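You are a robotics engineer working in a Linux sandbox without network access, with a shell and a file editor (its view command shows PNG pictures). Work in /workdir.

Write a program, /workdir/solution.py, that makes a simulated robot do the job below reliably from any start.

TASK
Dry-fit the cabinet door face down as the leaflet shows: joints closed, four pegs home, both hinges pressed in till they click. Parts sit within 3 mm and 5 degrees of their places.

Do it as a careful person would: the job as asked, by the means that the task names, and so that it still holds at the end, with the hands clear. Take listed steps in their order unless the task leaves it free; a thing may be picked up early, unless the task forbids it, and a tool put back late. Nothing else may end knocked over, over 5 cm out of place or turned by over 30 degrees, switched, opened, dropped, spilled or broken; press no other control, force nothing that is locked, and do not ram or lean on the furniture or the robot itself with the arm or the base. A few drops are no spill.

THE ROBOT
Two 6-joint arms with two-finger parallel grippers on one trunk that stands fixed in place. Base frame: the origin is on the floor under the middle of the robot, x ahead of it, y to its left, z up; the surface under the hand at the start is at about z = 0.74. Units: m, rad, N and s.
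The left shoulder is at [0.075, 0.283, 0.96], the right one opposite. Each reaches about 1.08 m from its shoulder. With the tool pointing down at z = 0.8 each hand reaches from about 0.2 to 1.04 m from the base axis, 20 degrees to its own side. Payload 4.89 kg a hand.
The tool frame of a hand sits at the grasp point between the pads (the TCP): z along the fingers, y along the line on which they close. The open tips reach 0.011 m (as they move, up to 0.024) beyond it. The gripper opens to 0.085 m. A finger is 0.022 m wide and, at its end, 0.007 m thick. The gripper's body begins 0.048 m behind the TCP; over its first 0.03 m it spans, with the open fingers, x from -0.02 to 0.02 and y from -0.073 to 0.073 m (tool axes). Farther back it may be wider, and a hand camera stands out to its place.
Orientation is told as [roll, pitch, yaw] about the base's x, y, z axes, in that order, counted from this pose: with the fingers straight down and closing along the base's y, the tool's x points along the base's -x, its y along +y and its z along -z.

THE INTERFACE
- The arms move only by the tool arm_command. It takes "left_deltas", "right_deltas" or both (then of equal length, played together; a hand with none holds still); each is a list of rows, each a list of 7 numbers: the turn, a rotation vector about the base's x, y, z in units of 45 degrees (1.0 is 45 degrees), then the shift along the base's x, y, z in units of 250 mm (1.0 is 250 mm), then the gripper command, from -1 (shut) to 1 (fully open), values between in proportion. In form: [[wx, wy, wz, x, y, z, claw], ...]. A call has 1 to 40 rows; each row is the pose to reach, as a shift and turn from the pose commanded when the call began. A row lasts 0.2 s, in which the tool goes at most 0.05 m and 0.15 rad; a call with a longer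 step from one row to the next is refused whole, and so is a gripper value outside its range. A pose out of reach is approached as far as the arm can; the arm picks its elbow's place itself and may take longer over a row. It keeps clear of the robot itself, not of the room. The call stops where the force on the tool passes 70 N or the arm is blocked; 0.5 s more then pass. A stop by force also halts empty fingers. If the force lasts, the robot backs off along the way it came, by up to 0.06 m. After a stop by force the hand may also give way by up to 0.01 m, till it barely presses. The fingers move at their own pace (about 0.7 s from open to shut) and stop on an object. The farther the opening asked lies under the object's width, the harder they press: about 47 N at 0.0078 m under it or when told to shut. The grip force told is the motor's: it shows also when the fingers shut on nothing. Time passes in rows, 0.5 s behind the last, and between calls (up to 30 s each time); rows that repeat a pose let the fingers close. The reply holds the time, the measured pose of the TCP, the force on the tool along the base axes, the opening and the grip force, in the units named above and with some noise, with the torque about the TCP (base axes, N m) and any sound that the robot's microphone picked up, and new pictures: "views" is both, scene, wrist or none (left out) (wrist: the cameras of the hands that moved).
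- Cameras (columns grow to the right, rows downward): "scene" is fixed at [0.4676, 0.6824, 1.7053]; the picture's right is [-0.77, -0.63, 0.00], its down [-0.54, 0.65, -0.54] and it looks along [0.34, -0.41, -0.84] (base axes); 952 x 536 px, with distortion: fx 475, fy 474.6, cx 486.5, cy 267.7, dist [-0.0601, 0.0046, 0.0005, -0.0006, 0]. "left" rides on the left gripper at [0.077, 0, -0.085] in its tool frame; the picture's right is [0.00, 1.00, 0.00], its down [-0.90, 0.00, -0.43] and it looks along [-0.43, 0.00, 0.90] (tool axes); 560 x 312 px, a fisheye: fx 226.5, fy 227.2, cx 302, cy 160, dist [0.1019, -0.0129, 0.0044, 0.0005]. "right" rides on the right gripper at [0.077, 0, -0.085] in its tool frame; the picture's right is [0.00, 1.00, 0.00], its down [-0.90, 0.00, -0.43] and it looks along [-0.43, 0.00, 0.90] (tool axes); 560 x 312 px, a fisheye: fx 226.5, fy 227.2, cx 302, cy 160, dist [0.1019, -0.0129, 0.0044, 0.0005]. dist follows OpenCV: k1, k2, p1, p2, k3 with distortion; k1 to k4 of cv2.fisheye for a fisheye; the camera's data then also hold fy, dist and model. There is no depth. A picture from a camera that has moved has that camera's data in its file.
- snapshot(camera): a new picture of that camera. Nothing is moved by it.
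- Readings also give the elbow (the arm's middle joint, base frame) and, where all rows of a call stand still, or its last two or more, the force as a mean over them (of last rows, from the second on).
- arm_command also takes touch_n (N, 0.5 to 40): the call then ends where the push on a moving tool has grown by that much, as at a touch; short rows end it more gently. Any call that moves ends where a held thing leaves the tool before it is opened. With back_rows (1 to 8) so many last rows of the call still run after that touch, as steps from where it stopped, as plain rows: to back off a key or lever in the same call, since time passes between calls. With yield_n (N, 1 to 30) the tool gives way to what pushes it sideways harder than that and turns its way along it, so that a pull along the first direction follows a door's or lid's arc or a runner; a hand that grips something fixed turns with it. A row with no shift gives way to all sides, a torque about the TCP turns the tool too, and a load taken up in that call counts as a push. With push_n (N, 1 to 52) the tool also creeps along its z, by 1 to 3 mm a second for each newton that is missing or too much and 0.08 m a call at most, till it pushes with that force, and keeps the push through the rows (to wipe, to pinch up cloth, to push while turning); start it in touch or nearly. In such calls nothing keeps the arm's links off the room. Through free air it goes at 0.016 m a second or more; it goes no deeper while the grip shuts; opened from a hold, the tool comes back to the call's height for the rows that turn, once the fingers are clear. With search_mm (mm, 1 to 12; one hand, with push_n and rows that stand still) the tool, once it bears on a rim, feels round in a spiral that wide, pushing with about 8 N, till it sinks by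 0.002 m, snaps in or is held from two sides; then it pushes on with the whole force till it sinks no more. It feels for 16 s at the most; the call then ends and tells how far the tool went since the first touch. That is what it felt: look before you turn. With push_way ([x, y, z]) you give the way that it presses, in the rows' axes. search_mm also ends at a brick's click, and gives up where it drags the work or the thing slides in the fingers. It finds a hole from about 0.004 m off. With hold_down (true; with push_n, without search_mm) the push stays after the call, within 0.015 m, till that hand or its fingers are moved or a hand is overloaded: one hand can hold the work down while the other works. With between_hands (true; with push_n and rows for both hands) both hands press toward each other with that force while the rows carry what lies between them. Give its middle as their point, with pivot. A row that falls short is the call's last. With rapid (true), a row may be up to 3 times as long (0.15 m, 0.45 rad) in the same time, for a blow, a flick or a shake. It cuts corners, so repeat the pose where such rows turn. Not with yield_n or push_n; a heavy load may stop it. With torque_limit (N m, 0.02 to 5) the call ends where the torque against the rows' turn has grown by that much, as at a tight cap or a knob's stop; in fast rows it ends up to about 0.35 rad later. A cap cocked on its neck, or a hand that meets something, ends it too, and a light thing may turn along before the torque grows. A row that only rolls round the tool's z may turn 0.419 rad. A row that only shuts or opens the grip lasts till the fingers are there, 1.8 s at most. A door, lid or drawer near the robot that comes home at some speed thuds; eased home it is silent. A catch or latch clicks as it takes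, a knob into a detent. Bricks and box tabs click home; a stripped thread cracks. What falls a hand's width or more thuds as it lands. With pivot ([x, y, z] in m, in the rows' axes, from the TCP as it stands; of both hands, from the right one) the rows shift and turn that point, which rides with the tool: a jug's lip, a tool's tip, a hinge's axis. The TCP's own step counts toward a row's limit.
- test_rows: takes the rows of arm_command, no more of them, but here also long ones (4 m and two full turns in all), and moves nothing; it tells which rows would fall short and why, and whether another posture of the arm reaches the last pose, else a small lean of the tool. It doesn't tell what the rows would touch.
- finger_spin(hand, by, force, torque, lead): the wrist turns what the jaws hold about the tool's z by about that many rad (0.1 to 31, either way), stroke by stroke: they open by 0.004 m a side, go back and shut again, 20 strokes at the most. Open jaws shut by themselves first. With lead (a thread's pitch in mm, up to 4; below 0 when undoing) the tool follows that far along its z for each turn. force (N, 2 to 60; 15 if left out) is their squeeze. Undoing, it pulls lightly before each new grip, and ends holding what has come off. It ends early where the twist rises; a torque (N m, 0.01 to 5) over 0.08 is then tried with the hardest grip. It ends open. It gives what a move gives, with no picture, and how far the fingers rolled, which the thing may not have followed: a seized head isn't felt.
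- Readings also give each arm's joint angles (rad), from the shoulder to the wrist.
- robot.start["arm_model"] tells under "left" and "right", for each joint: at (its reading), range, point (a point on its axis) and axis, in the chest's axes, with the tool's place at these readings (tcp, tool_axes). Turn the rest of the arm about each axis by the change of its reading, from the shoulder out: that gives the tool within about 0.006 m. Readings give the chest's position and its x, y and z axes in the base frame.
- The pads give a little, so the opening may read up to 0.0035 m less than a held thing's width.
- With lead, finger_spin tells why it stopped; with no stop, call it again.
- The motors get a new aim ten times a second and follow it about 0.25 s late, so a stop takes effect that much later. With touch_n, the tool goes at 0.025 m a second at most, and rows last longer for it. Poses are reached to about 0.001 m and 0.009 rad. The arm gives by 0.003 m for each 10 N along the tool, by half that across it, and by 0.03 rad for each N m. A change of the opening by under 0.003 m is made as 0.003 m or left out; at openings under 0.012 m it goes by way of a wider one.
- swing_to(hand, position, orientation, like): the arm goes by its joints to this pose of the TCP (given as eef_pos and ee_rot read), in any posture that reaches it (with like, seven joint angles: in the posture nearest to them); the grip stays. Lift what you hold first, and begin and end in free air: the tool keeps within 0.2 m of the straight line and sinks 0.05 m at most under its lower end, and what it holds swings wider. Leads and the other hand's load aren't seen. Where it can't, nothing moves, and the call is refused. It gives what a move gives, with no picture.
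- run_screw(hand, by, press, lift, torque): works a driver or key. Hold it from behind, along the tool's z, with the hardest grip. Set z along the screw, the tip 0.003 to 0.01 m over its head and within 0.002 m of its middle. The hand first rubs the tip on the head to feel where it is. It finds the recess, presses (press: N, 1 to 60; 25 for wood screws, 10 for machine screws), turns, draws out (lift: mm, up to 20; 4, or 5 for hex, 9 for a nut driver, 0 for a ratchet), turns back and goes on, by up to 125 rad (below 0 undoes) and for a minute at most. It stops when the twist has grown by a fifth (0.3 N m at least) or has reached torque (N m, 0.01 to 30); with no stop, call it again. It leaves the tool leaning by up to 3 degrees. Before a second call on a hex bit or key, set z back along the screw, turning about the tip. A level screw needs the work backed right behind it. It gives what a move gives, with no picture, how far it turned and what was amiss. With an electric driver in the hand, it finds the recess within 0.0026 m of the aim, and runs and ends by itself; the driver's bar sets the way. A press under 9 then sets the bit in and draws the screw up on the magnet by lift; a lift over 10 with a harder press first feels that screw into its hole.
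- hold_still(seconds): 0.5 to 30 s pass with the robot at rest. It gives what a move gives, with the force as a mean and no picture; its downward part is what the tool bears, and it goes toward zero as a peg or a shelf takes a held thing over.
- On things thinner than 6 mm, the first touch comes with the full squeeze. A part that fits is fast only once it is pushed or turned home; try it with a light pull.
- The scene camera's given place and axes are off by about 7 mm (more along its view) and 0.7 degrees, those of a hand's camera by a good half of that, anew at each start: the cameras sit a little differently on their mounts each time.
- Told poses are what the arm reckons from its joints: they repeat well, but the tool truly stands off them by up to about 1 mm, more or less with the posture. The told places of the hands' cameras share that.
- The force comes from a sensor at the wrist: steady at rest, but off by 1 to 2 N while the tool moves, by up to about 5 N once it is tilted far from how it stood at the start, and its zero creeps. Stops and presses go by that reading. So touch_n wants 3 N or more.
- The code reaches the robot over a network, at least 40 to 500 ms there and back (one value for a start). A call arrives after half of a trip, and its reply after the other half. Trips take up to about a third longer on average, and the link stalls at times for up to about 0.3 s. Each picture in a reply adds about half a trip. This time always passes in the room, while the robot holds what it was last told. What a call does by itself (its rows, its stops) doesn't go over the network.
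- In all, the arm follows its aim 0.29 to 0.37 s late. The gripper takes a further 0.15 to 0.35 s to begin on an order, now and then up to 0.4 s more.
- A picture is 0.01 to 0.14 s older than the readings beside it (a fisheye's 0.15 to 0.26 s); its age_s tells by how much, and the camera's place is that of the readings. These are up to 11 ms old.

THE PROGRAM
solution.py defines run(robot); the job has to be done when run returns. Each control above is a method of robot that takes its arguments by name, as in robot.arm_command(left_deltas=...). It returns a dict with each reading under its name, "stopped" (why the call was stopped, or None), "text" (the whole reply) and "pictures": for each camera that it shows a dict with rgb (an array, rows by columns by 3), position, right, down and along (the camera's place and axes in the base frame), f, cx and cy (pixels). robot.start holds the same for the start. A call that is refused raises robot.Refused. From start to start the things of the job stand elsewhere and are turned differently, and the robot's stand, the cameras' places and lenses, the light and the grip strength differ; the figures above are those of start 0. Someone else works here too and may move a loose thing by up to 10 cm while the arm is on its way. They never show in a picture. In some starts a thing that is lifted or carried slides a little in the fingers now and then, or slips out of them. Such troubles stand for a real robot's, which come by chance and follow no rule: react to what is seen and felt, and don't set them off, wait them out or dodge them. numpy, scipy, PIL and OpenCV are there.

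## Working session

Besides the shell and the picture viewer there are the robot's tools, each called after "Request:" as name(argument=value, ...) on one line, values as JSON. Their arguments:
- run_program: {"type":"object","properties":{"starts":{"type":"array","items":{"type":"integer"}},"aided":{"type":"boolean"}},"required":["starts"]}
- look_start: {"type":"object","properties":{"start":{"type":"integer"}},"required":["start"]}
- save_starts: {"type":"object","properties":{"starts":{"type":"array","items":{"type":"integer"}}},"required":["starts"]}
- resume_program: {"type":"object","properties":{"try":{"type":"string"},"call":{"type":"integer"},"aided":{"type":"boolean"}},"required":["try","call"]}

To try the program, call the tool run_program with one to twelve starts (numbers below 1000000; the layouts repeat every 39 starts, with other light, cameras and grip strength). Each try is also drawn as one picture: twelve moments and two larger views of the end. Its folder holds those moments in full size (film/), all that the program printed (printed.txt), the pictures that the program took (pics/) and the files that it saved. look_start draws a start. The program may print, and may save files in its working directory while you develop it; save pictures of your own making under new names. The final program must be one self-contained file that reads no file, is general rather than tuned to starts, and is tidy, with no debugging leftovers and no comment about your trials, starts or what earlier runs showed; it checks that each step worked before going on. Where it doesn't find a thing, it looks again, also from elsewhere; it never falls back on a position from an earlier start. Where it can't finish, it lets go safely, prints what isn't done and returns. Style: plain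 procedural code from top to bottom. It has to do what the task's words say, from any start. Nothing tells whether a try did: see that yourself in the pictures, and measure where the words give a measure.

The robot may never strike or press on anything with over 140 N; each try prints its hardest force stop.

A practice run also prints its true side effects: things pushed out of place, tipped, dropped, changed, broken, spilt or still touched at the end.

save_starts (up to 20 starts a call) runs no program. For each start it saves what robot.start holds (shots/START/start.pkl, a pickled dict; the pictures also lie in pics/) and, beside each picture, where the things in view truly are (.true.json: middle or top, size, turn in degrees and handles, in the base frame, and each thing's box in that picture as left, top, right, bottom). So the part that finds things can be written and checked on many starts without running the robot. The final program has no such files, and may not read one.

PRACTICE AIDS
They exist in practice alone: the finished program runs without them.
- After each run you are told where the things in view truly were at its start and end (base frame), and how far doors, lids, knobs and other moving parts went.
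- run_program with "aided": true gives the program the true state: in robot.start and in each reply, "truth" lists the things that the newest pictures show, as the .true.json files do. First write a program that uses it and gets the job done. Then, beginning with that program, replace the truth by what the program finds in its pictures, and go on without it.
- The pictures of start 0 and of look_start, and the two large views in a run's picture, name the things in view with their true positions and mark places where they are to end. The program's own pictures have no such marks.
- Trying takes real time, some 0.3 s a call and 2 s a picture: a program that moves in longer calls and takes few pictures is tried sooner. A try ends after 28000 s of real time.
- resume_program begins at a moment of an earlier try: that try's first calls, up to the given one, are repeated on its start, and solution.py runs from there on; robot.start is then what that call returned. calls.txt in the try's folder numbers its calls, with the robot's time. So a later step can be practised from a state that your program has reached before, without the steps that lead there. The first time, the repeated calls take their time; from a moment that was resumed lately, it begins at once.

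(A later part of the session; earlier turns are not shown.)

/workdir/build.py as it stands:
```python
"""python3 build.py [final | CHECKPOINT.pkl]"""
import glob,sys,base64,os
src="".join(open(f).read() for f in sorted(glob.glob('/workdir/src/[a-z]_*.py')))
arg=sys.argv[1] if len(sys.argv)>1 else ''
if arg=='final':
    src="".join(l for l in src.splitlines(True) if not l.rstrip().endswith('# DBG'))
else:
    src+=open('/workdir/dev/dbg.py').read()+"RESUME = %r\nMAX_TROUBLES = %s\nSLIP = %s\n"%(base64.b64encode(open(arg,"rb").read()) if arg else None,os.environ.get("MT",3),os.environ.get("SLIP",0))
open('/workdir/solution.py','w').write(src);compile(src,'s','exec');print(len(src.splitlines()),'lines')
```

```bash
cd /workdir; ls runs | tail -5; for s in 5012 5022; do echo == $s; grep "^##" runs/025_start$s/trace.txt | grep -i "hinge \|hinge$\|TROUBLE" | grep -v "hinge stile" | cut -c1-220; done
```

```text
023_start5022
023_start5023
025_start5012
025_start5019
025_start5022
== 5012
## [48 91s] candidates hinge [(0.98), (0.98), (0.84), (0.45), (0.38), (0.34), (0.33)]
## [48 91s] found 0.98 hinge [0.7955 0.3915 0.761 ] yaw -65.3 lean 104.0
## [48 91s] found 0.84 hinge [0.9755 0.5793 0.7595] yaw 78.4 lean 99.0
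## [92 210s] take hinge [0.7955 0.3915 0.761 ] yaw -65.3 lean 104.0 left cost 0.6 tool [0.794 0.394 0.78 ] [ -0.  -0. -65.] -> [0.901 0.465 0.78 ] [ 0.  0. 60.] True
## [98 225s] confirm hinge 0.89 hinge [0.7955 0.3905 0.761 ] yaw -65.6 lean 104.0 moved [ 0. -1.  0.] -0.25deg
## [307 638s] TROUBLE the plank does not enter its joint 
## [335 680s] candidates hinge [(0.97), (0.95), (0.44), (0.36), (0.23), (0.17), (0.15)]
## [335 680s] found 0.97 hinge [0.9028 0.4679 0.761 ] yaw 59.7 lean 104.0
## [335 680s] found 0.95 hinge [0.9655 0.5792 0.7572] yaw -98.1 lean 107.0
## [436 916s] TROUBLE injected: the hole for the peg is not to be found 
## [467 964s] candidates hinge [(0.98), (0.95), (0.39), (0.38), (0.36), (0.33), (0.31)]
## [467 964s] found 0.98 hinge [0.9026 0.4678 0.761 ] yaw 60.3 lean 104.0
## [467 964s] found 0.95 hinge [0.9647 0.5806 0.758 ] yaw -102.5 lean 112.4
## [548 1134s] TROUBLE injected: the hole for the peg is not to be found 
## [581 1189s] candidates hinge [(0.98), (0.96), (0.44), (0.39), (0.36), (0.22), (0.21)]
## [581 1189s] found 0.98 hinge [0.9664 0.5796 0.7565] yaw -102.8 lean 113.0
## [581 1189s] found 0.96 hinge [0.9029 0.468  0.761 ] yaw 59.9 lean 104.0
## [668 1368s] ==== step hinge cpu 210
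## [668 1368s] take hinge [0.9029 0.468  0.761 ] yaw 59.9 lean 104.0 left cost 3.6 tool [0.899 0.461 0.776] [  -0.   52. -120.] -> [0.705 0.476 0.792] [ -0. -52. -30.] False
## [675 1390s] confirm hinge 0.93 hinge [0.9032 0.4682 0.761 ] yaw 59.9 lean 104.0 moved [0.3 0.2 0. ] 0.07deg
## [688 1419s] take hinge [0.7196 0.4678 0.788 ] yaw 150.0 lean 0.0 left cost 0.8 tool [0.721 0.467 0.795] [  0. -25. 150.] -> [0.901 0.109 0.802] [  0. -25.   0.] True
## [695 1432s] confirm hinge 0.88 hinge [0.7198 0.4673 0.788 ] yaw 151.1 lean 0.0 moved [ 0.3 -0.4 -0. ] 1.11deg
## [702 1447s] in hand hinge 0.59 38 [-0.   0.5  0. ]
## [707 1457s] entered hinge 0 0 5.5 F [-0.8  0.7 -2.3]
## [712 1465s] hinge at [-0.3  0.   0.5] -0.08deg True
## [716 1469s] ==== step hinge cpu 220
## [716 1469s] TROUBLE there is no way to move the hinge 
## [744 1518s] candidates hinge [(0.96), (0.42), (0.42), (0.38), (0.37), (0.34), (0.33)]
## [744 1518s] found 0.96 hinge [0.9678 0.5793 0.7557] yaw -95.6 lean 105.9
## [751 1546s] ==== step hinge cpu 241
## [751 1546s] take hinge [0.9678 0.5793 0.7557] yaw -95.6 lean 105.9 left cost 10.8 tool [0.966 0.585 0.778] [  5.  -2. -95.] -> [0.73  0.416 0.784] [ 10.   0. -30.] False
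## [755 1558s] confirm hinge 0.84 hinge [0.9661 0.5783 0.7553] yaw -96.3 lean 106.0 moved [-1.7 -1.  -0.4] -0.68deg
## [755 1558s] take hinge [0.9661 0.5783 0.7553] yaw -96.3 lean 106.0 left cost 15.1 tool [0.962 0.585 0.779] [ 12.  -2. -96.] -> [0.728 0.412 0.784] [ 20.   0. -30.] False
## [761 1572s] confirm hinge 0.85 hinge [0.9652 0.5784 0.7566] yaw -98.2 lean 107.4 moved [-0.9  0.1  1.3] -1.62deg
## [770 1592s] take hinge [0.7362 0.4169 0.761 ] yaw -30.0 lean 104.0 left cost 3.4 tool [0.729 0.421 0.776] [  0.  52. 150.] -> [0.711 0.482 0.792] [ -0. -52. -60.] False
## [777 1610s] confirm hinge 0.95 hinge [0.7365 0.4157 0.761 ] yaw -34.9 lean 104.0 moved [ 0.3 -1.2 -0. ] -4.92deg
## [791 1641s] take hinge [0.7196 0.4678 0.788 ] yaw 120.0 lean 0.0 left cost 0.7 tool [0.72  0.467 0.795] [  0. -25. 120.] -> [0.901 0.249 0.802] [  0. -25.   0.] True
## [797 1652s] confirm hinge 0.92 hinge [0.7202 0.4677 0.788 ] yaw 119.9 lean 0.0 moved [ 0.7 -0.1 -0. ] -0.07deg
## [803 1665s] in hand hinge 0.68 38 [-0.   0.9  0. ]
## [808 1676s] entered hinge 0 0 6.6 F [ 0.   0.7 -2.9]
## [812 1682s] hinge at [0.5 0.2 0.4] 0.17deg True
## [816 1686s] ==== step hinge cpu 262
== 5022
## [48 100s] candidates hinge [(0.94), (0.91), (0.55), (0.47), (0.45), (0.4), (0.35)]
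## [48 100s] found 0.94 hinge [0.9117 0.5541 0.761 ] yaw -161.2 lean 104.0
## [48 100s] found 0.91 hinge [0.9327 0.6605 0.758 ] yaw -89.7 lean 114.3
## [307 716s] TROUBLE injected: the hole for the peg is not to be found 
## [339 773s] candidates hinge [(0.96), (0.84), (0.7), (0.65), (0.52), (0.52), (0.52)]
## [339 773s] found 0.96 hinge [0.9127 0.5543 0.761 ] yaw -160.8 lean 104.0
## [339 773s] found 0.84 hinge [0.9314 0.6581 0.761 ] yaw -80.9 lean 104.0
## [420 951s] TROUBLE injected: the hole for the peg is not to be found 
## [451 1007s] candidates hinge [(0.96), (0.8), (0.75), (0.72), (0.67), (0.57), (0.54)]
## [451 1007s] found 0.96 hinge [0.912  0.5547 0.761 ] yaw -161.1 lean 104.0
## [451 1007s] found 0.8 hinge [1.0114 0.007  0.7595] yaw -35.3 lean 99.0
## [518 1164s] ==== step hinge cpu 179
## [518 1164s] take hinge [0.912  0.5547 0.761 ] yaw -161.1 lean 104.0 left cost 5.6 tool [0.915 0.556 0.78 ] [ 0.  0. 19.] -> [0.717 0.588 0.78 ] [  0.   0. 150.] False
## [525 1185s] confirm hinge 0.8 hinge [0.9115 0.5549 0.761 ] yaw -159.3 lean 104.0 moved [-0.5  0.2  0. ] 1.79deg
## [534 1209s] take hinge [0.7196 0.5862 0.761 ] yaw -30.0 lean 104.0 left cost 3.7 tool [0.713 0.59  0.776] [  0.  52. 150.] -> [0.705 0.493 0.792] [ -0. -52. -30.] False
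## [540 1224s] confirm hinge 0.94 hinge [0.7209 0.5861 0.761 ] yaw -29.9 lean 104.0 moved [ 1.3 -0.1  0. ] 0.09deg
## [554 1256s] take hinge [0.7196 0.4843 0.788 ] yaw 150.0 lean 0.0 left cost 0.8 tool [0.721 0.484 0.795] [  0. -25. 150.] -> [0.901 0.16  0.802] [  0. -25.  -0.] True
## [561 1270s] confirm hinge 0.9 hinge [0.7202 0.4839 0.788 ] yaw 150.1 lean 0.0 moved [ 0.5 -0.4 -0. ] 0.14deg
## [568 1286s] in hand hinge 0.61 39 [-0.   1.1  0. ]
## [570 1294s] entered hinge 0 0 5.7 F [-0.9 -0.8 -2.2]
## [576 1304s] hinge at [-0.5  0.3  0.2] -0.08deg True
## [580 1308s] ==== step hinge cpu 197
## [580 1308s] TROUBLE there is no way to move the hinge 
## [607 1361s] candidates hinge [(0.78), (0.65), (0.45), (0.44), (0.37), (0.34), (0.33)]
## [607 1361s] found 0.78 hinge [0.9317 0.6566 0.761 ] yaw -81.2 lean 104.0
## [614 1402s] ==== step hinge cpu 230
## [614 1402s] take hinge [0.9317 0.6566 0.761 ] yaw -81.2 lean 104.0 left cost 7.1 tool [0.932 0.657 0.782] [  0.  15. -81.] -> [0.719 0.468 0.782] [  0.  15. -60.] False
## [618 1415s] confirm hinge 0.89 hinge [0.933  0.6595 0.7574] yaw -86.9 lean 111.3 moved [ 1.3  2.9 -3.6] -5.68deg
## [618 1415s] take hinge [0.933  0.6595 0.7574] yaw -86.9 lean 111.3 left cost 6.6 tool [0.933 0.661 0.778] [  0.  23. -87.] -> [0.72  0.466 0.782] [  0.  30. -60.] False
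## [622 1426s] confirm hinge 0.9 hinge [0.9329 0.6608 0.7573] yaw -87.1 lean 112.9 moved [-0.1  1.4 -0. ] -0.23deg
## [631 1447s] take hinge [0.7196 0.4674 0.761 ] yaw -60.0 lean 104.0 left cost 3.5 tool [0.716 0.474 0.776] [  0.  52. 120.] -> [0.705 0.577 0.792] [ -0. -52. -30.] False
## [638 1467s] confirm hinge 0.92 hinge [0.7207 0.4672 0.761 ] yaw -60.3 lean 104.0 moved [ 1.1 -0.2 -0. ] -0.33deg
## [652 1499s] take hinge [0.7196 0.5692 0.788 ] yaw 150.0 lean 0.0 left cost 0.7 tool [0.721 0.569 0.795] [  0. -25. 150.] -> [0.901 0.3   0.802] [  0. -25.  -0.] True
## [659 1513s] confirm hinge 0.9 hinge [0.7201 0.5691 0.788 ] yaw 150.7 lean 0.0 moved [ 0.5 -0.1 -0. ] 0.66deg
## [666 1529s] in hand hinge 0.64 38 [-0.   0.2  0. ]
## [670 1539s] entered hinge 0 0 6.0 F [-1.1  0.1 -2.6]
## [675 1547s] hinge at [-0.4 -0.1  0.2] -0.21deg True
## [679 1552s] ==== step hinge cpu 252
```

```bash
cd /workdir; grep -n "TROUBLE the plank" runs/025_start5012/trace.txt; n=$(grep -n "TROUBLE the plank" runs/025_start5012/trace.txt | head -1 | cut -d: -f1); sed -n "$((n-45)),$((n+2))p" runs/025_start5012/trace.txt | cut -c1-230
```

```text
380:## [307 638s] TROUBLE the plank does not enter its joint 
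277 595.0 l n=2  e=[ 0.2 -0.3  0.2] p=[0.6946, 0.1798, 0.7783] r=[-0.004, -0.002, 1.574] F=[0.0, 0.8, -0.3] w=0.0502  
278 596.1 l n=1  e=[ 0.1 -0.3 -0.3] p=[0.6945, 0.1798, 0.7782] r=[-0.004, -0.002, 1.574] F=[0.0, 0.5, -0.5] w=0.0502  
279 597.2 l n=1 {'touch_n': 7} e=[0.4 0.3 0.6] p=[0.6948, 0.1789, 0.7791] r=[-0.003, -0.003, 1.573] F=[-0.1, 0.5, -1.0] w=0.0502  
## [279 597s] line up [-0.4 -0.5 -0.7] [-0.  0. -0.]
280 598.2 l n=1 {'touch_n': 5} e=[-0.  -0.1  0.2] p=[0.6941, 0.1781, 0.7782] r=[-0.003, -0.002, 1.573] F=[-0.2, 1.0, -0.2] w=0.0502  
## [280 598s] line up [0.3 0.3 0.2] [-0.  0. -0.]
281 599.3 l n=1 {'touch_n': 5} e=[-0.2 -0.5  0.1] p=[0.6941, 0.178, 0.7783] r=[-0.003, -0.002, 1.573] F=[-0.1, 0.8, -0.6] w=0.0502  
## [281 599s] line up [0.3 0.4 0.1] [-0.  0. -0.]
282 600.4 l n=1 {'touch_n': 5} e=[ 0.4 -0.3 -0.1] p=[0.6949, 0.1785, 0.7782] r=[-0.002, -0.002, 1.573] F=[-0.6, 0.8, -0.1] w=0.0502  
283 603.0 l n=17 {'touch_n': 5} e=[0. 0. 0.] p=[0.6988, 0.1784, 0.778] r=[-0.002, -0.002, 1.569] F=[-1.4, 0.3, -1.2] w=0.0502 stopped in row 9 (left hand): the force on the tool changed by as much as was asked; the commanded pose 
284 604.5 l n=13 {'touch_n': 5} e=[0. 0. 0.] p=[0.6988, 0.1784, 0.778] r=[-0.002, -0.002, 1.569] F=[-1.6, 0.5, -0.9] w=0.0502 stopped in row 4 (left hand): the force on the tool changed by as much as was asked; the commanded pose 
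## [284 604s] slid plank -0.0007 0 in by 0.4 F [-1.6  0.5 -0.9]
285 605.8 l n=2  e=[-0.   0.6  0.1] p=[0.6944, 0.179, 0.7781] r=[-0.002, -0.002, 1.58] F=[0.0, 0.5, -0.2] w=0.0502  
286 607.1 l n=1  e=[-0.1 -0.1 -0. ] p=[0.6943, 0.1783, 0.7791] r=[-0.002, -0.002, 1.58] F=[0.1, 0.3, -0.3] w=0.0502  
287 608.1 l n=1 {'touch_n': 7} e=[-0.3  0.2  0.2] p=[0.6941, 0.1795, 0.7793] r=[-0.002, -0.002, 1.58] F=[-0.3, 0.3, -0.5] w=0.0502  
## [287 608s] line up [ 0.3 -0.3 -0.3] [ -0.   0. -10.]
288 609.2 l n=1 {'touch_n': 5} e=[-0.1  0.5 -0. ] p=[0.6945, 0.1796, 0.7789] r=[-0.002, -0.002, 1.564] F=[-0.3, 0.2, -0.5] w=0.0502  
## [288 609s] line up [-0.1 -0.4  0.1] [-0.  0.  6.]
289 610.3 l n=1 {'touch_n': 5} e=[-0.   0.7  0.8] p=[0.6945, 0.1795, 0.7798] r=[-0.002, -0.001, 1.573] F=[-0.2, 0.4, -0.8] w=0.0502  
## [289 610s] line up [-0.1 -0.3 -0.7] [-0.  0. -0.]
290 611.4 l n=1 {'touch_n': 5} e=[-0.  -0.2  0.3] p=[0.6944, 0.1784, 0.7788] r=[-0.002, -0.001, 1.573] F=[0.1, 0.7, -0.5] w=0.0502  
291 614.1 l n=18 {'touch_n': 5} e=[0. 0. 0.] p=[0.6987, 0.1786, 0.7785] r=[0.004, -0.002, 1.569] F=[-0.9, 0.3, -0.8] w=0.0502 stopped in row 10 (left hand): the force on the tool changed by as much as was asked; the commanded pose
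292 615.6 l n=13 {'touch_n': 5} e=[0. 0. 0.] p=[0.6987, 0.1788, 0.7787] r=[0.004, -0.002, 1.569] F=[-1.1, -0.1, -0.9] w=0.0502 stopped in row 4 (left hand): the force on the tool changed by as much as was asked; the commanded pose
## [292 616s] slid plank 0 0.0006 in by 0.3 F [-1.1 -0.1 -0.9]
293 616.9 l n=2  e=[ 0.4 -0.   0.7] p=[0.6948, 0.1788, 0.7794] r=[0.004, -0.002, 1.569] F=[-0.5, 0.5, -0.9] w=0.0502  
294 618.0 l n=1  e=[ 0.4 -0.   0.7] p=[0.6948, 0.1788, 0.7792] r=[0.004, -0.002, 1.569] F=[-0.7, 0.4, -0.8] w=0.0502  
295 619.1 l n=1 {'touch_n': 7} e=[0.5 0.4 0.4] p=[0.6949, 0.1812, 0.7789] r=[-0.002, 0.005, 1.569] F=[-0.6, -0.1, 0.3] w=0.0502  
## [295 619s] line up [-0.5 -0.4 -0.4] [0. 0. 0.]
296 620.2 l n=1 {'touch_n': 5} e=[0.8 0.5 0.6] p=[0.6948, 0.181, 0.7788] r=[-0.002, 0.005, 1.569] F=[-0.4, 0.1, -0.4] w=0.0502  
## [296 620s] line up [-0.4 -0.2 -0.3] [0. 0. 0.]
297 621.3 l n=1 {'touch_n': 5} e=[ 0.2 -0.1  0.9] p=[0.6939, 0.1803, 0.7788] r=[-0.002, 0.005, 1.569] F=[0.0, 0.1, 0.1] w=0.0502  
## [297 621s] line up [ 0.5  0.5 -0.3] [0. 0. 0.]
298 622.3 l n=1 {'touch_n': 5} e=[ 0.2 -0.   0.7] p=[0.6943, 0.1807, 0.7784] r=[0.0, 0.002, 1.571] F=[-0.4, 0.3, 0.5] w=0.0502  
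299 625.1 l n=18 {'touch_n': 5} e=[0. 0. 0.] p=[0.6987, 0.1808, 0.7784] r=[0.0, 0.004, 1.569] F=[-0.2, 0.2, -0.4] w=0.0502 stopped in row 10 (left hand): the force on the tool changed by as much as was asked; the commanded pose no
300 626.6 l n=13 {'touch_n': 5} e=[0. 0. 0.] p=[0.6987, 0.181, 0.7784] r=[0.0, 0.004, 1.569] F=[-0.7, 0.2, -0.2] w=0.0502 stopped in row 4 (left hand): the force on the tool changed by as much as was asked; the commanded pose now 
## [300 627s] slid plank 0.0015 0 in by 0.3 F [-0.7  0.2 -0.2]
301 628.0 l n=2  e=[ 0.7 -0.2  0.1] p=[0.6951, 0.1808, 0.7785] r=[-0.001, 0.004, 1.569] F=[0.0, 0.1, -0.3] w=0.0502  
302 629.1 l n=1  e=[ 0.7 -0.2 -0. ] p=[0.6951, 0.1808, 0.7785] r=[-0.001, 0.004, 1.569] F=[-0.1, 0.3, -0.4] w=0.0502  
303 630.2 l n=1 {'touch_n': 7} e=[ 0.1  0.1 -0.1] p=[0.6945, 0.1779, 0.7784] r=[-0.001, 0.004, 1.569] F=[-0.3, 0.6, -0.4] w=0.0502  
## [303 630s] line up [-0.1 -0.1  0.1] [0. 0. 0.]
304 632.9 l n=18 {'touch_n': 5} e=[0. 0. 0.] p=[0.6986, 0.1774, 0.7782] r=[-0.003, 0.0, 1.569] F=[-0.5, 0.7, -0.8] w=0.0502 stopped in row 10 (left hand): the force on the tool changed by as much as was asked; the commanded pose n
305 634.5 l n=13 {'touch_n': 5} e=[0. 0. 0.] p=[0.6987, 0.1775, 0.7781] r=[0.001, 0.0, 1.569] F=[-0.7, 0.7, -0.6] w=0.0502 stopped in row 4 (left hand): the force on the tool changed by as much as was asked; the commanded pose now
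## [305 634s] slid plank -0.0015 0 in by 0.3 F [-0.7  0.7 -0.6]
306 635.8 l n=2  e=[ 0.5  0.1 -0.1] p=[0.6949, 0.1776, 0.778] r=[0.001, 0.0, 1.569] F=[-0.5, 0.8, -0.8] w=0.0502  
307 637.6 l n=9 {'touch_n': 6} e=[0. 0. 0.] p=[0.6836, 0.178, 0.7779] r=[0.0, 0.0, 1.569] F=[-2.4, 1.0, 3.0] w=0.0502 stopped in row 5 (left hand): the force on the tool changed by as much as was asked; the commanded pose now lies
## [307 638s] TROUBLE the plank does not enter its joint 
308 639.2 l n=2  e=[ 1.   0.4 -2.1] p=[0.6846, 0.1784, 0.7758] r=[0.0, 0.0, 1.569] F=[-0.7, 0.7, 0.1] w=0.0608  
309 640.7 l n=3  e=[ 0.6  0.2 -1.4] p=[0.6842, 0.1782, 0.8465] r=[0.0, 0.0, 1.571] F=[-0.8, 0.3, -0.5] w=0.0608  
```

```bash
cd /workdir; grep "^##" runs/025_start5012/trace.txt | grep -v "line up" | awk -F'[][ ]+' '$2>=205 && $2<=375' | cut -c1-200; sed -n '/^2[45][0-9] /p' runs/025_start5012/trace.txt | cut -c1-170 | head -24
```

```text
## [205 460s] slid plank 0 0 in by 10.0 F [-0.8  0.3 -1.4]
## [206 466s] slid on, left 18.0 F [-0.5  0.9 -1.9]
## [212 482s] pushed plank left [ 0.4  1.  -0. ] -0.11deg F [ 0.   0.5 -0.1]
## [213 484s] ==== step plank cpu 77
## [217 488s] remeasure hinge stile 0.99 178 moved [ 0.2 -0.1  0. ] -0.00deg
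## [217 488s] remeasure plank 0.98 48 moved [0.9 0.1 0. ] 0.04deg
## [217 488s] gap plank [[-0.3, 0.1], [0.0, 0.0]] door [0.8 0.1 0. ] -0.07deg
## [217 488s] take plank [0.8362 0.7223 0.752 ] yaw -90.0 lean 0.0 left cost 0.9 tool [0.836 0.722 0.763] [ 0.  0. -0.] -> [0.66  0.18  0.772] [ 0.  0. 90.] True
## [221 495s] confirm plank 0.97 plank [0.836  0.7232 0.752 ] yaw -89.9 lean 0.0 moved [-0.3  0.9  0. ] 0.08deg
## [233 521s] remeasure rail 0.98 101 moved [ 0.   0.2 -0. ] -0.47deg
## [233 521s] remeasure rail 0.99 102 moved [-0.1 -0.2  0. ] 0.09deg
## [233 521s] confirm plank 0.99 plank [0.6604 0.179  0.761 ] yaw 0.2 lean 0.0 moved [ 0.1 -0.7  0. ] 0.29deg
## [233 521s] rail ends apart 248.5 [array([-190.9, -124.4,   -0. ]), array([-191.2,  124.1,   -0. ])]
## [252 553s] remeasure rail 0.98 103 moved [ 0.1 -0.3 -0. ] 0.32deg
## [252 553s] remeasure rail 0.98 102 moved [0.1 0.4 0. ] -0.31deg
## [252 553s] confirm plank 0.98 plank [0.6604 0.179  0.761 ] yaw 0.2 lean 0.0 moved [-0.1  0.   0. ] -0.06deg
## [252 553s] rail ends apart 250.2 [array([-190.8, -125.2,   -0. ]), array([-191.1,  125. ,   -0. ])]
## [263 575s] slid plank 0 0 in by -0.0 F [-1.   0.9 -0.8]
## [268 583s] slid plank 0 -0.0005 in by 0.4 F [-0.9  0.8 -0.5]
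## [276 594s] slid plank 0.0007 0 in by 0.2 F [-1.1  0.5 -0.6]
## [284 604s] slid plank -0.0007 0 in by 0.4 F [-1.6  0.5 -0.9]
## [292 616s] slid plank 0 0.0006 in by 0.3 F [-1.1 -0.1 -0.9]
## [300 627s] slid plank 0.0015 0 in by 0.3 F [-0.7  0.2 -0.2]
## [305 634s] slid plank -0.0015 0 in by 0.3 F [-0.7  0.7 -0.6]
## [307 638s] TROUBLE the plank does not enter its joint 
## [335 680s] displacement fence 0.84 [ 0.2  0.  -0. ] -0.05deg [0. 0. 0.]
## [335 680s] displacement hinge stile 0.82 [ 0.1  0.3 -0. ] 0.06deg [0. 0. 0.]
## [335 680s] candidates plain stile [(1.0), (0.62), (0.41), (0.41)]
## [335 680s] found 1.0 plain stile [ 0.7752 -0.2052  0.768 ] yaw 90.0 lean 0.0
## [335 680s] candidates plank [(0.98), (0.61), (0.6), (0.27)]
## [335 680s] found 0.98 plank [0.6846 0.1788 0.761 ] yaw -0.1 lean 0.0
## [335 680s] candidates hinge [(0.97), (0.95), (0.44), (0.36), (0.23), (0.17), (0.15)]
## [335 680s] found 0.97 hinge [0.9028 0.4679 0.761 ] yaw 59.7 lean 104.0
## [335 680s] found 0.95 hinge [0.9655 0.5792 0.7572] yaw -98.1 lean 107.0
## [335 680s] candidates peg [(0.73), (0.73), (0.71), (0.71), (0.67), (0.67), (0.66)]
## [335 680s] found 0.73 peg [ 0.9004 -0.1002  0.769 ] yaw -0.0 lean 0.0
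## [335 680s] found 0.71 peg [ 0.9005 -0.0602  0.769 ] yaw 0.1 lean 0.0
## [335 680s] found 0.67 peg [ 0.9004 -0.1405  0.769 ] yaw -0.0 lean 0.0
## [335 680s] found 0.66 peg [ 0.9002 -0.0202  0.769 ] yaw -0.2 lean 0.0
## [335 680s] ==== step plank cpu 125
## [335 680s] take plank [0.6846 0.1788 0.761 ] yaw -0.1 lean 0.0 left cost 0.4 tool [0.685 0.179 0.772] [ 0. -0. 90.] -> [0.66  0.18  0.772] [ 0.  0. 90.] True
## [340 721s] confirm plank 0.99 plank [0.6839 0.1784 0.761 ] yaw -0.1 lean 0.0 moved [-0.7 -0.3  0. ] 0.07deg
## [352 745s] remeasure rail 0.97 103 moved [ 0.3  0.2 -0. ] -0.03deg
## [352 745s] remeasure rail 0.95 102 moved [ 0.3 -0.   0. ] 0.08deg
## [352 745s] confirm plank 0.96 plank [0.6602 0.1795 0.761 ] yaw -0.1 lean 0.0 moved [-0.1 -0.2  0. ] -0.01deg
## [352 745s] rail ends apart 249.8 [array([-190.6, -124.9,   -0. ]), array([-190.7,  124.9,   -0. ])]
## [360 765s] slid plank 0 0 in by 10.3 F [-1.   0.5 -1. ]
## [361 768s] slid on, left 18.4 F [-0.8  0.1 -0.8]
## [367 784s] pushed plank left [ 0.8 -0.1 -0.2] -0.11deg F [-1.2 -0.2 -0.9]
## [368 786s] ==== step plank cpu 127
## [374 793s] remeasure hinge stile 0.97 243 moved [ 0.1 -0.1  0. ] 0.00deg
## [374 793s] remeasure plank 0.98 48 moved [1.1 0.  0. ] 0.05deg
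## [374 793s] gap plank [[-0.3, 0.1], [-0.1, -0.1]] door [ 1. -0.  0.] -0.06deg
## [374 793s] ==== step plain stile cpu 128
## [374 793s] take plain stile [ 0.7752 -0.2052  0.768 ] yaw 90.0 lean 0.0 right cost 0.8 tool [ 0.775 -0.205  0.774] [ 0.  0. -0.] -> [0.651 0.18  0.774] [ 0.  0. 90.] True
240 533.6 l n=3  e=[ 0.2 -0.5 -0.1] p=[0.7063, 0.0544, 0.8468] r=[0.002, 0.002, -0.002] F=[0.1, 0.9, -0.2] w=0.0407  
241 536.5 l n=9  e=[ 0.3 -0.6 -0.5] p=[0.7068, 0.304, 0.8062] r=[0.002, 0.003, -0.002] F=[-0.2, 0.6, -0.5] w=0.0407  
242 539.0 l n=8 {'touch_n': 7} e=[ 0.4 -0.6  0.2] p=[0.7069, 0.304, 0.7769] r=[0.002, 0.003, -0.002] F=[0.2, 0.6, 0.4] w=0.0407  
243 540.1 l n=1 {'touch_n': 5} e=[ 0.2 -0.2  0.4] p=[0.7064, 0.3049, 0.777] r=[0.002, 0.003, -0.002] F=[0.0, 0.4, 0.3] w=0.0407  
244 541.1 l n=1 {'touch_n': 5} e=[ 0.2 -0.3 -0.6] p=[0.7065, 0.3046, 0.7758] r=[0.002, 0.003, -0.002] F=[-0.2, 0.8, 0.2] w=0.0407  
245 542.2 l n=1 {'touch_n': 5} e=[ 0.2 -0.1 -0.3] p=[0.7065, 0.3048, 0.7767] r=[0.002, 0.003, -0.002] F=[-0.5, 0.6, 0.2] w=0.0407  
246 544.3 l n=2  e=[ 0.1 -0.1 -0.3] p=[0.7064, 0.3048, 0.7767] r=[0.002, 0.003, -0.002] F=[-0.2, 0.7, 0.1] w=0.0300  
247 546.4 l n=2  e=[ 0.1 -0.1 -0.3] p=[0.7064, 0.3048, 0.7767] r=[0.002, 0.003, -0.002] F=[-0.5, 0.9, 0.0] w=0.0407  
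248 547.8 l n=3  e=[-0.  -0.1  0.3] p=[0.7063, 0.3048, 0.8473] r=[0.002, 0.003, -0.002] F=[0.0, 1.3, -0.4] w=0.0407  
249 550.6 l n=8  e=[ 0.5 -0.9 -0.3] p=[0.7118, 0.1087, 0.8627] r=[0.002, 0.002, 0.0] F=[-0.4, 0.6, 0.1] w=0.0851  
251 553.2 l n=6  e=[ 0.4 -0.2 -0.3] p=[0.7118, 0.2494, 0.8627] r=[0.0, 0.002, 0.0] F=[0.1, 0.6, -0.1] w=0.0851  
253 558.1 l n=16  e=[0.2 0.1 0.3] p=[0.6606, 0.1791, 0.8426] r=[0.002, 0.0, 1.569] F=[-0.5, 0.6, 0.1] w=0.0631  
254 559.4 l n=2  e=[ 0.3 -0.1  0. ] p=[0.6607, 0.1789, 0.8003] r=[0.002, 0.0, 1.569] F=[-0.3, 0.5, 0.2] w=0.0631  
255 561.7 l n=7 {'touch_n': 7} e=[ 0.3 -0.2 -0.5] p=[0.6607, 0.1788, 0.7718] r=[0.002, 0.0, 1.569] F=[-0.4, 1.1, -0.4] w=0.0631  
256 564.0 l n=2  e=[ 0.2 -0.2 -0.4] p=[0.6606, 0.1788, 0.7719] r=[0.002, 0.0, 1.573] F=[0.0, 0.9, -0.2] w=0.0502  
257 565.2 l n=2  e=[ 0.2 -0.3 -0.4] p=[0.6606, 0.1787, 0.7781] r=[0.002, 0.0, 1.573] F=[-0.1, 0.9, -1.1] w=0.0502  
258 568.0 l n=9 {'touch_n': 7} e=[ 0.3 -0.8 -0.4] p=[0.6947, 0.1785, 0.7781] r=[0.002, 0.0, 1.573] F=[-0.7, 0.5, -0.4] w=0.0502  
259 569.0 l n=1 {'touch_n': 5} e=[-0.1 -0.6  0.1] p=[0.6941, 0.1791, 0.7789] r=[0.002, 0.0, 1.573] F=[-0.1, 0.1, -1.3] w=0.0502  
```

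```bash
cd /workdir; export OMP_NUM_THREADS=1 OPENBLAS_NUM_THREADS=1; python3 build.py final; cp solution.py /tmp/final_026.py; diff /tmp/final_022.py solution.py; echo long: $(awk 'length>120' solution.py | wc -l); grep -n -i "DBG\|inject\|trace\|pickle\|open(\|truth" solution.py; python3 -m pyflakes solution.py 2>&1 | head
```

```text
1859 lines
642,643c642,644
<         found.append({"kind": "peg", "placed": False, "pose": peg_poses(best, support)[0],
<                       "score": scores.max() - 0.1 * leaning})
---
>         pose = peg_poses(best, support)[0]
>         if not leaning or lean_of(pose) > 20 * DEG:  # one that seems to lean less stands upright
>             found.append({"kind": "peg", "placed": False, "pose": pose, "score": scores.max() - 0.1 * leaning})
660a662
> REACH = 0.803  # the most that an arm is stretched
756c758
<     return np.where((gap > 0) & above & (stretch < 0.803) & (abs(roll) < 2.85), cost, np.inf)
---
>     return np.where((gap > 0) & above & (stretch < REACH) & (abs(roll) < 2.85), cost, np.inf)
1276a1279,1281
>     goal = part["pose"] @ leg["grasp"]
>     if posture(hand, np.array([goal, backed(goal, 0.07), shifted(goal, 0.04 * Z)]))[0].max() > REACH:
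>         return False
1364a1370,1380
> def refuge(hand, part):
>     """Where a held part is best left: where it came from or, as a peg may roll, on a free spot nearby."""
>     if part["kind"] != "peg":
>         return part["pose"]
>     room = room_map(part, [(state["place"], ZONE)])
>     spots, costs = free_spots(part, room)
>     tools = spots @ part["grasp"]
>     costs += strain(hand, tools, room, hand_points(0.021)) + 5 * np.linalg.norm((tools - tool(hand))[:, :3, 3], axis=1)
>     return spots[costs.argmin()] if np.isfinite(costs).any() else part["pose"]
> 
> 
1371c1387
<             lower(hand, part, part["pose"])
---
>             lower(hand, part, refuge(hand, part))
long: 0
python3.13: No module named pyflakes
```

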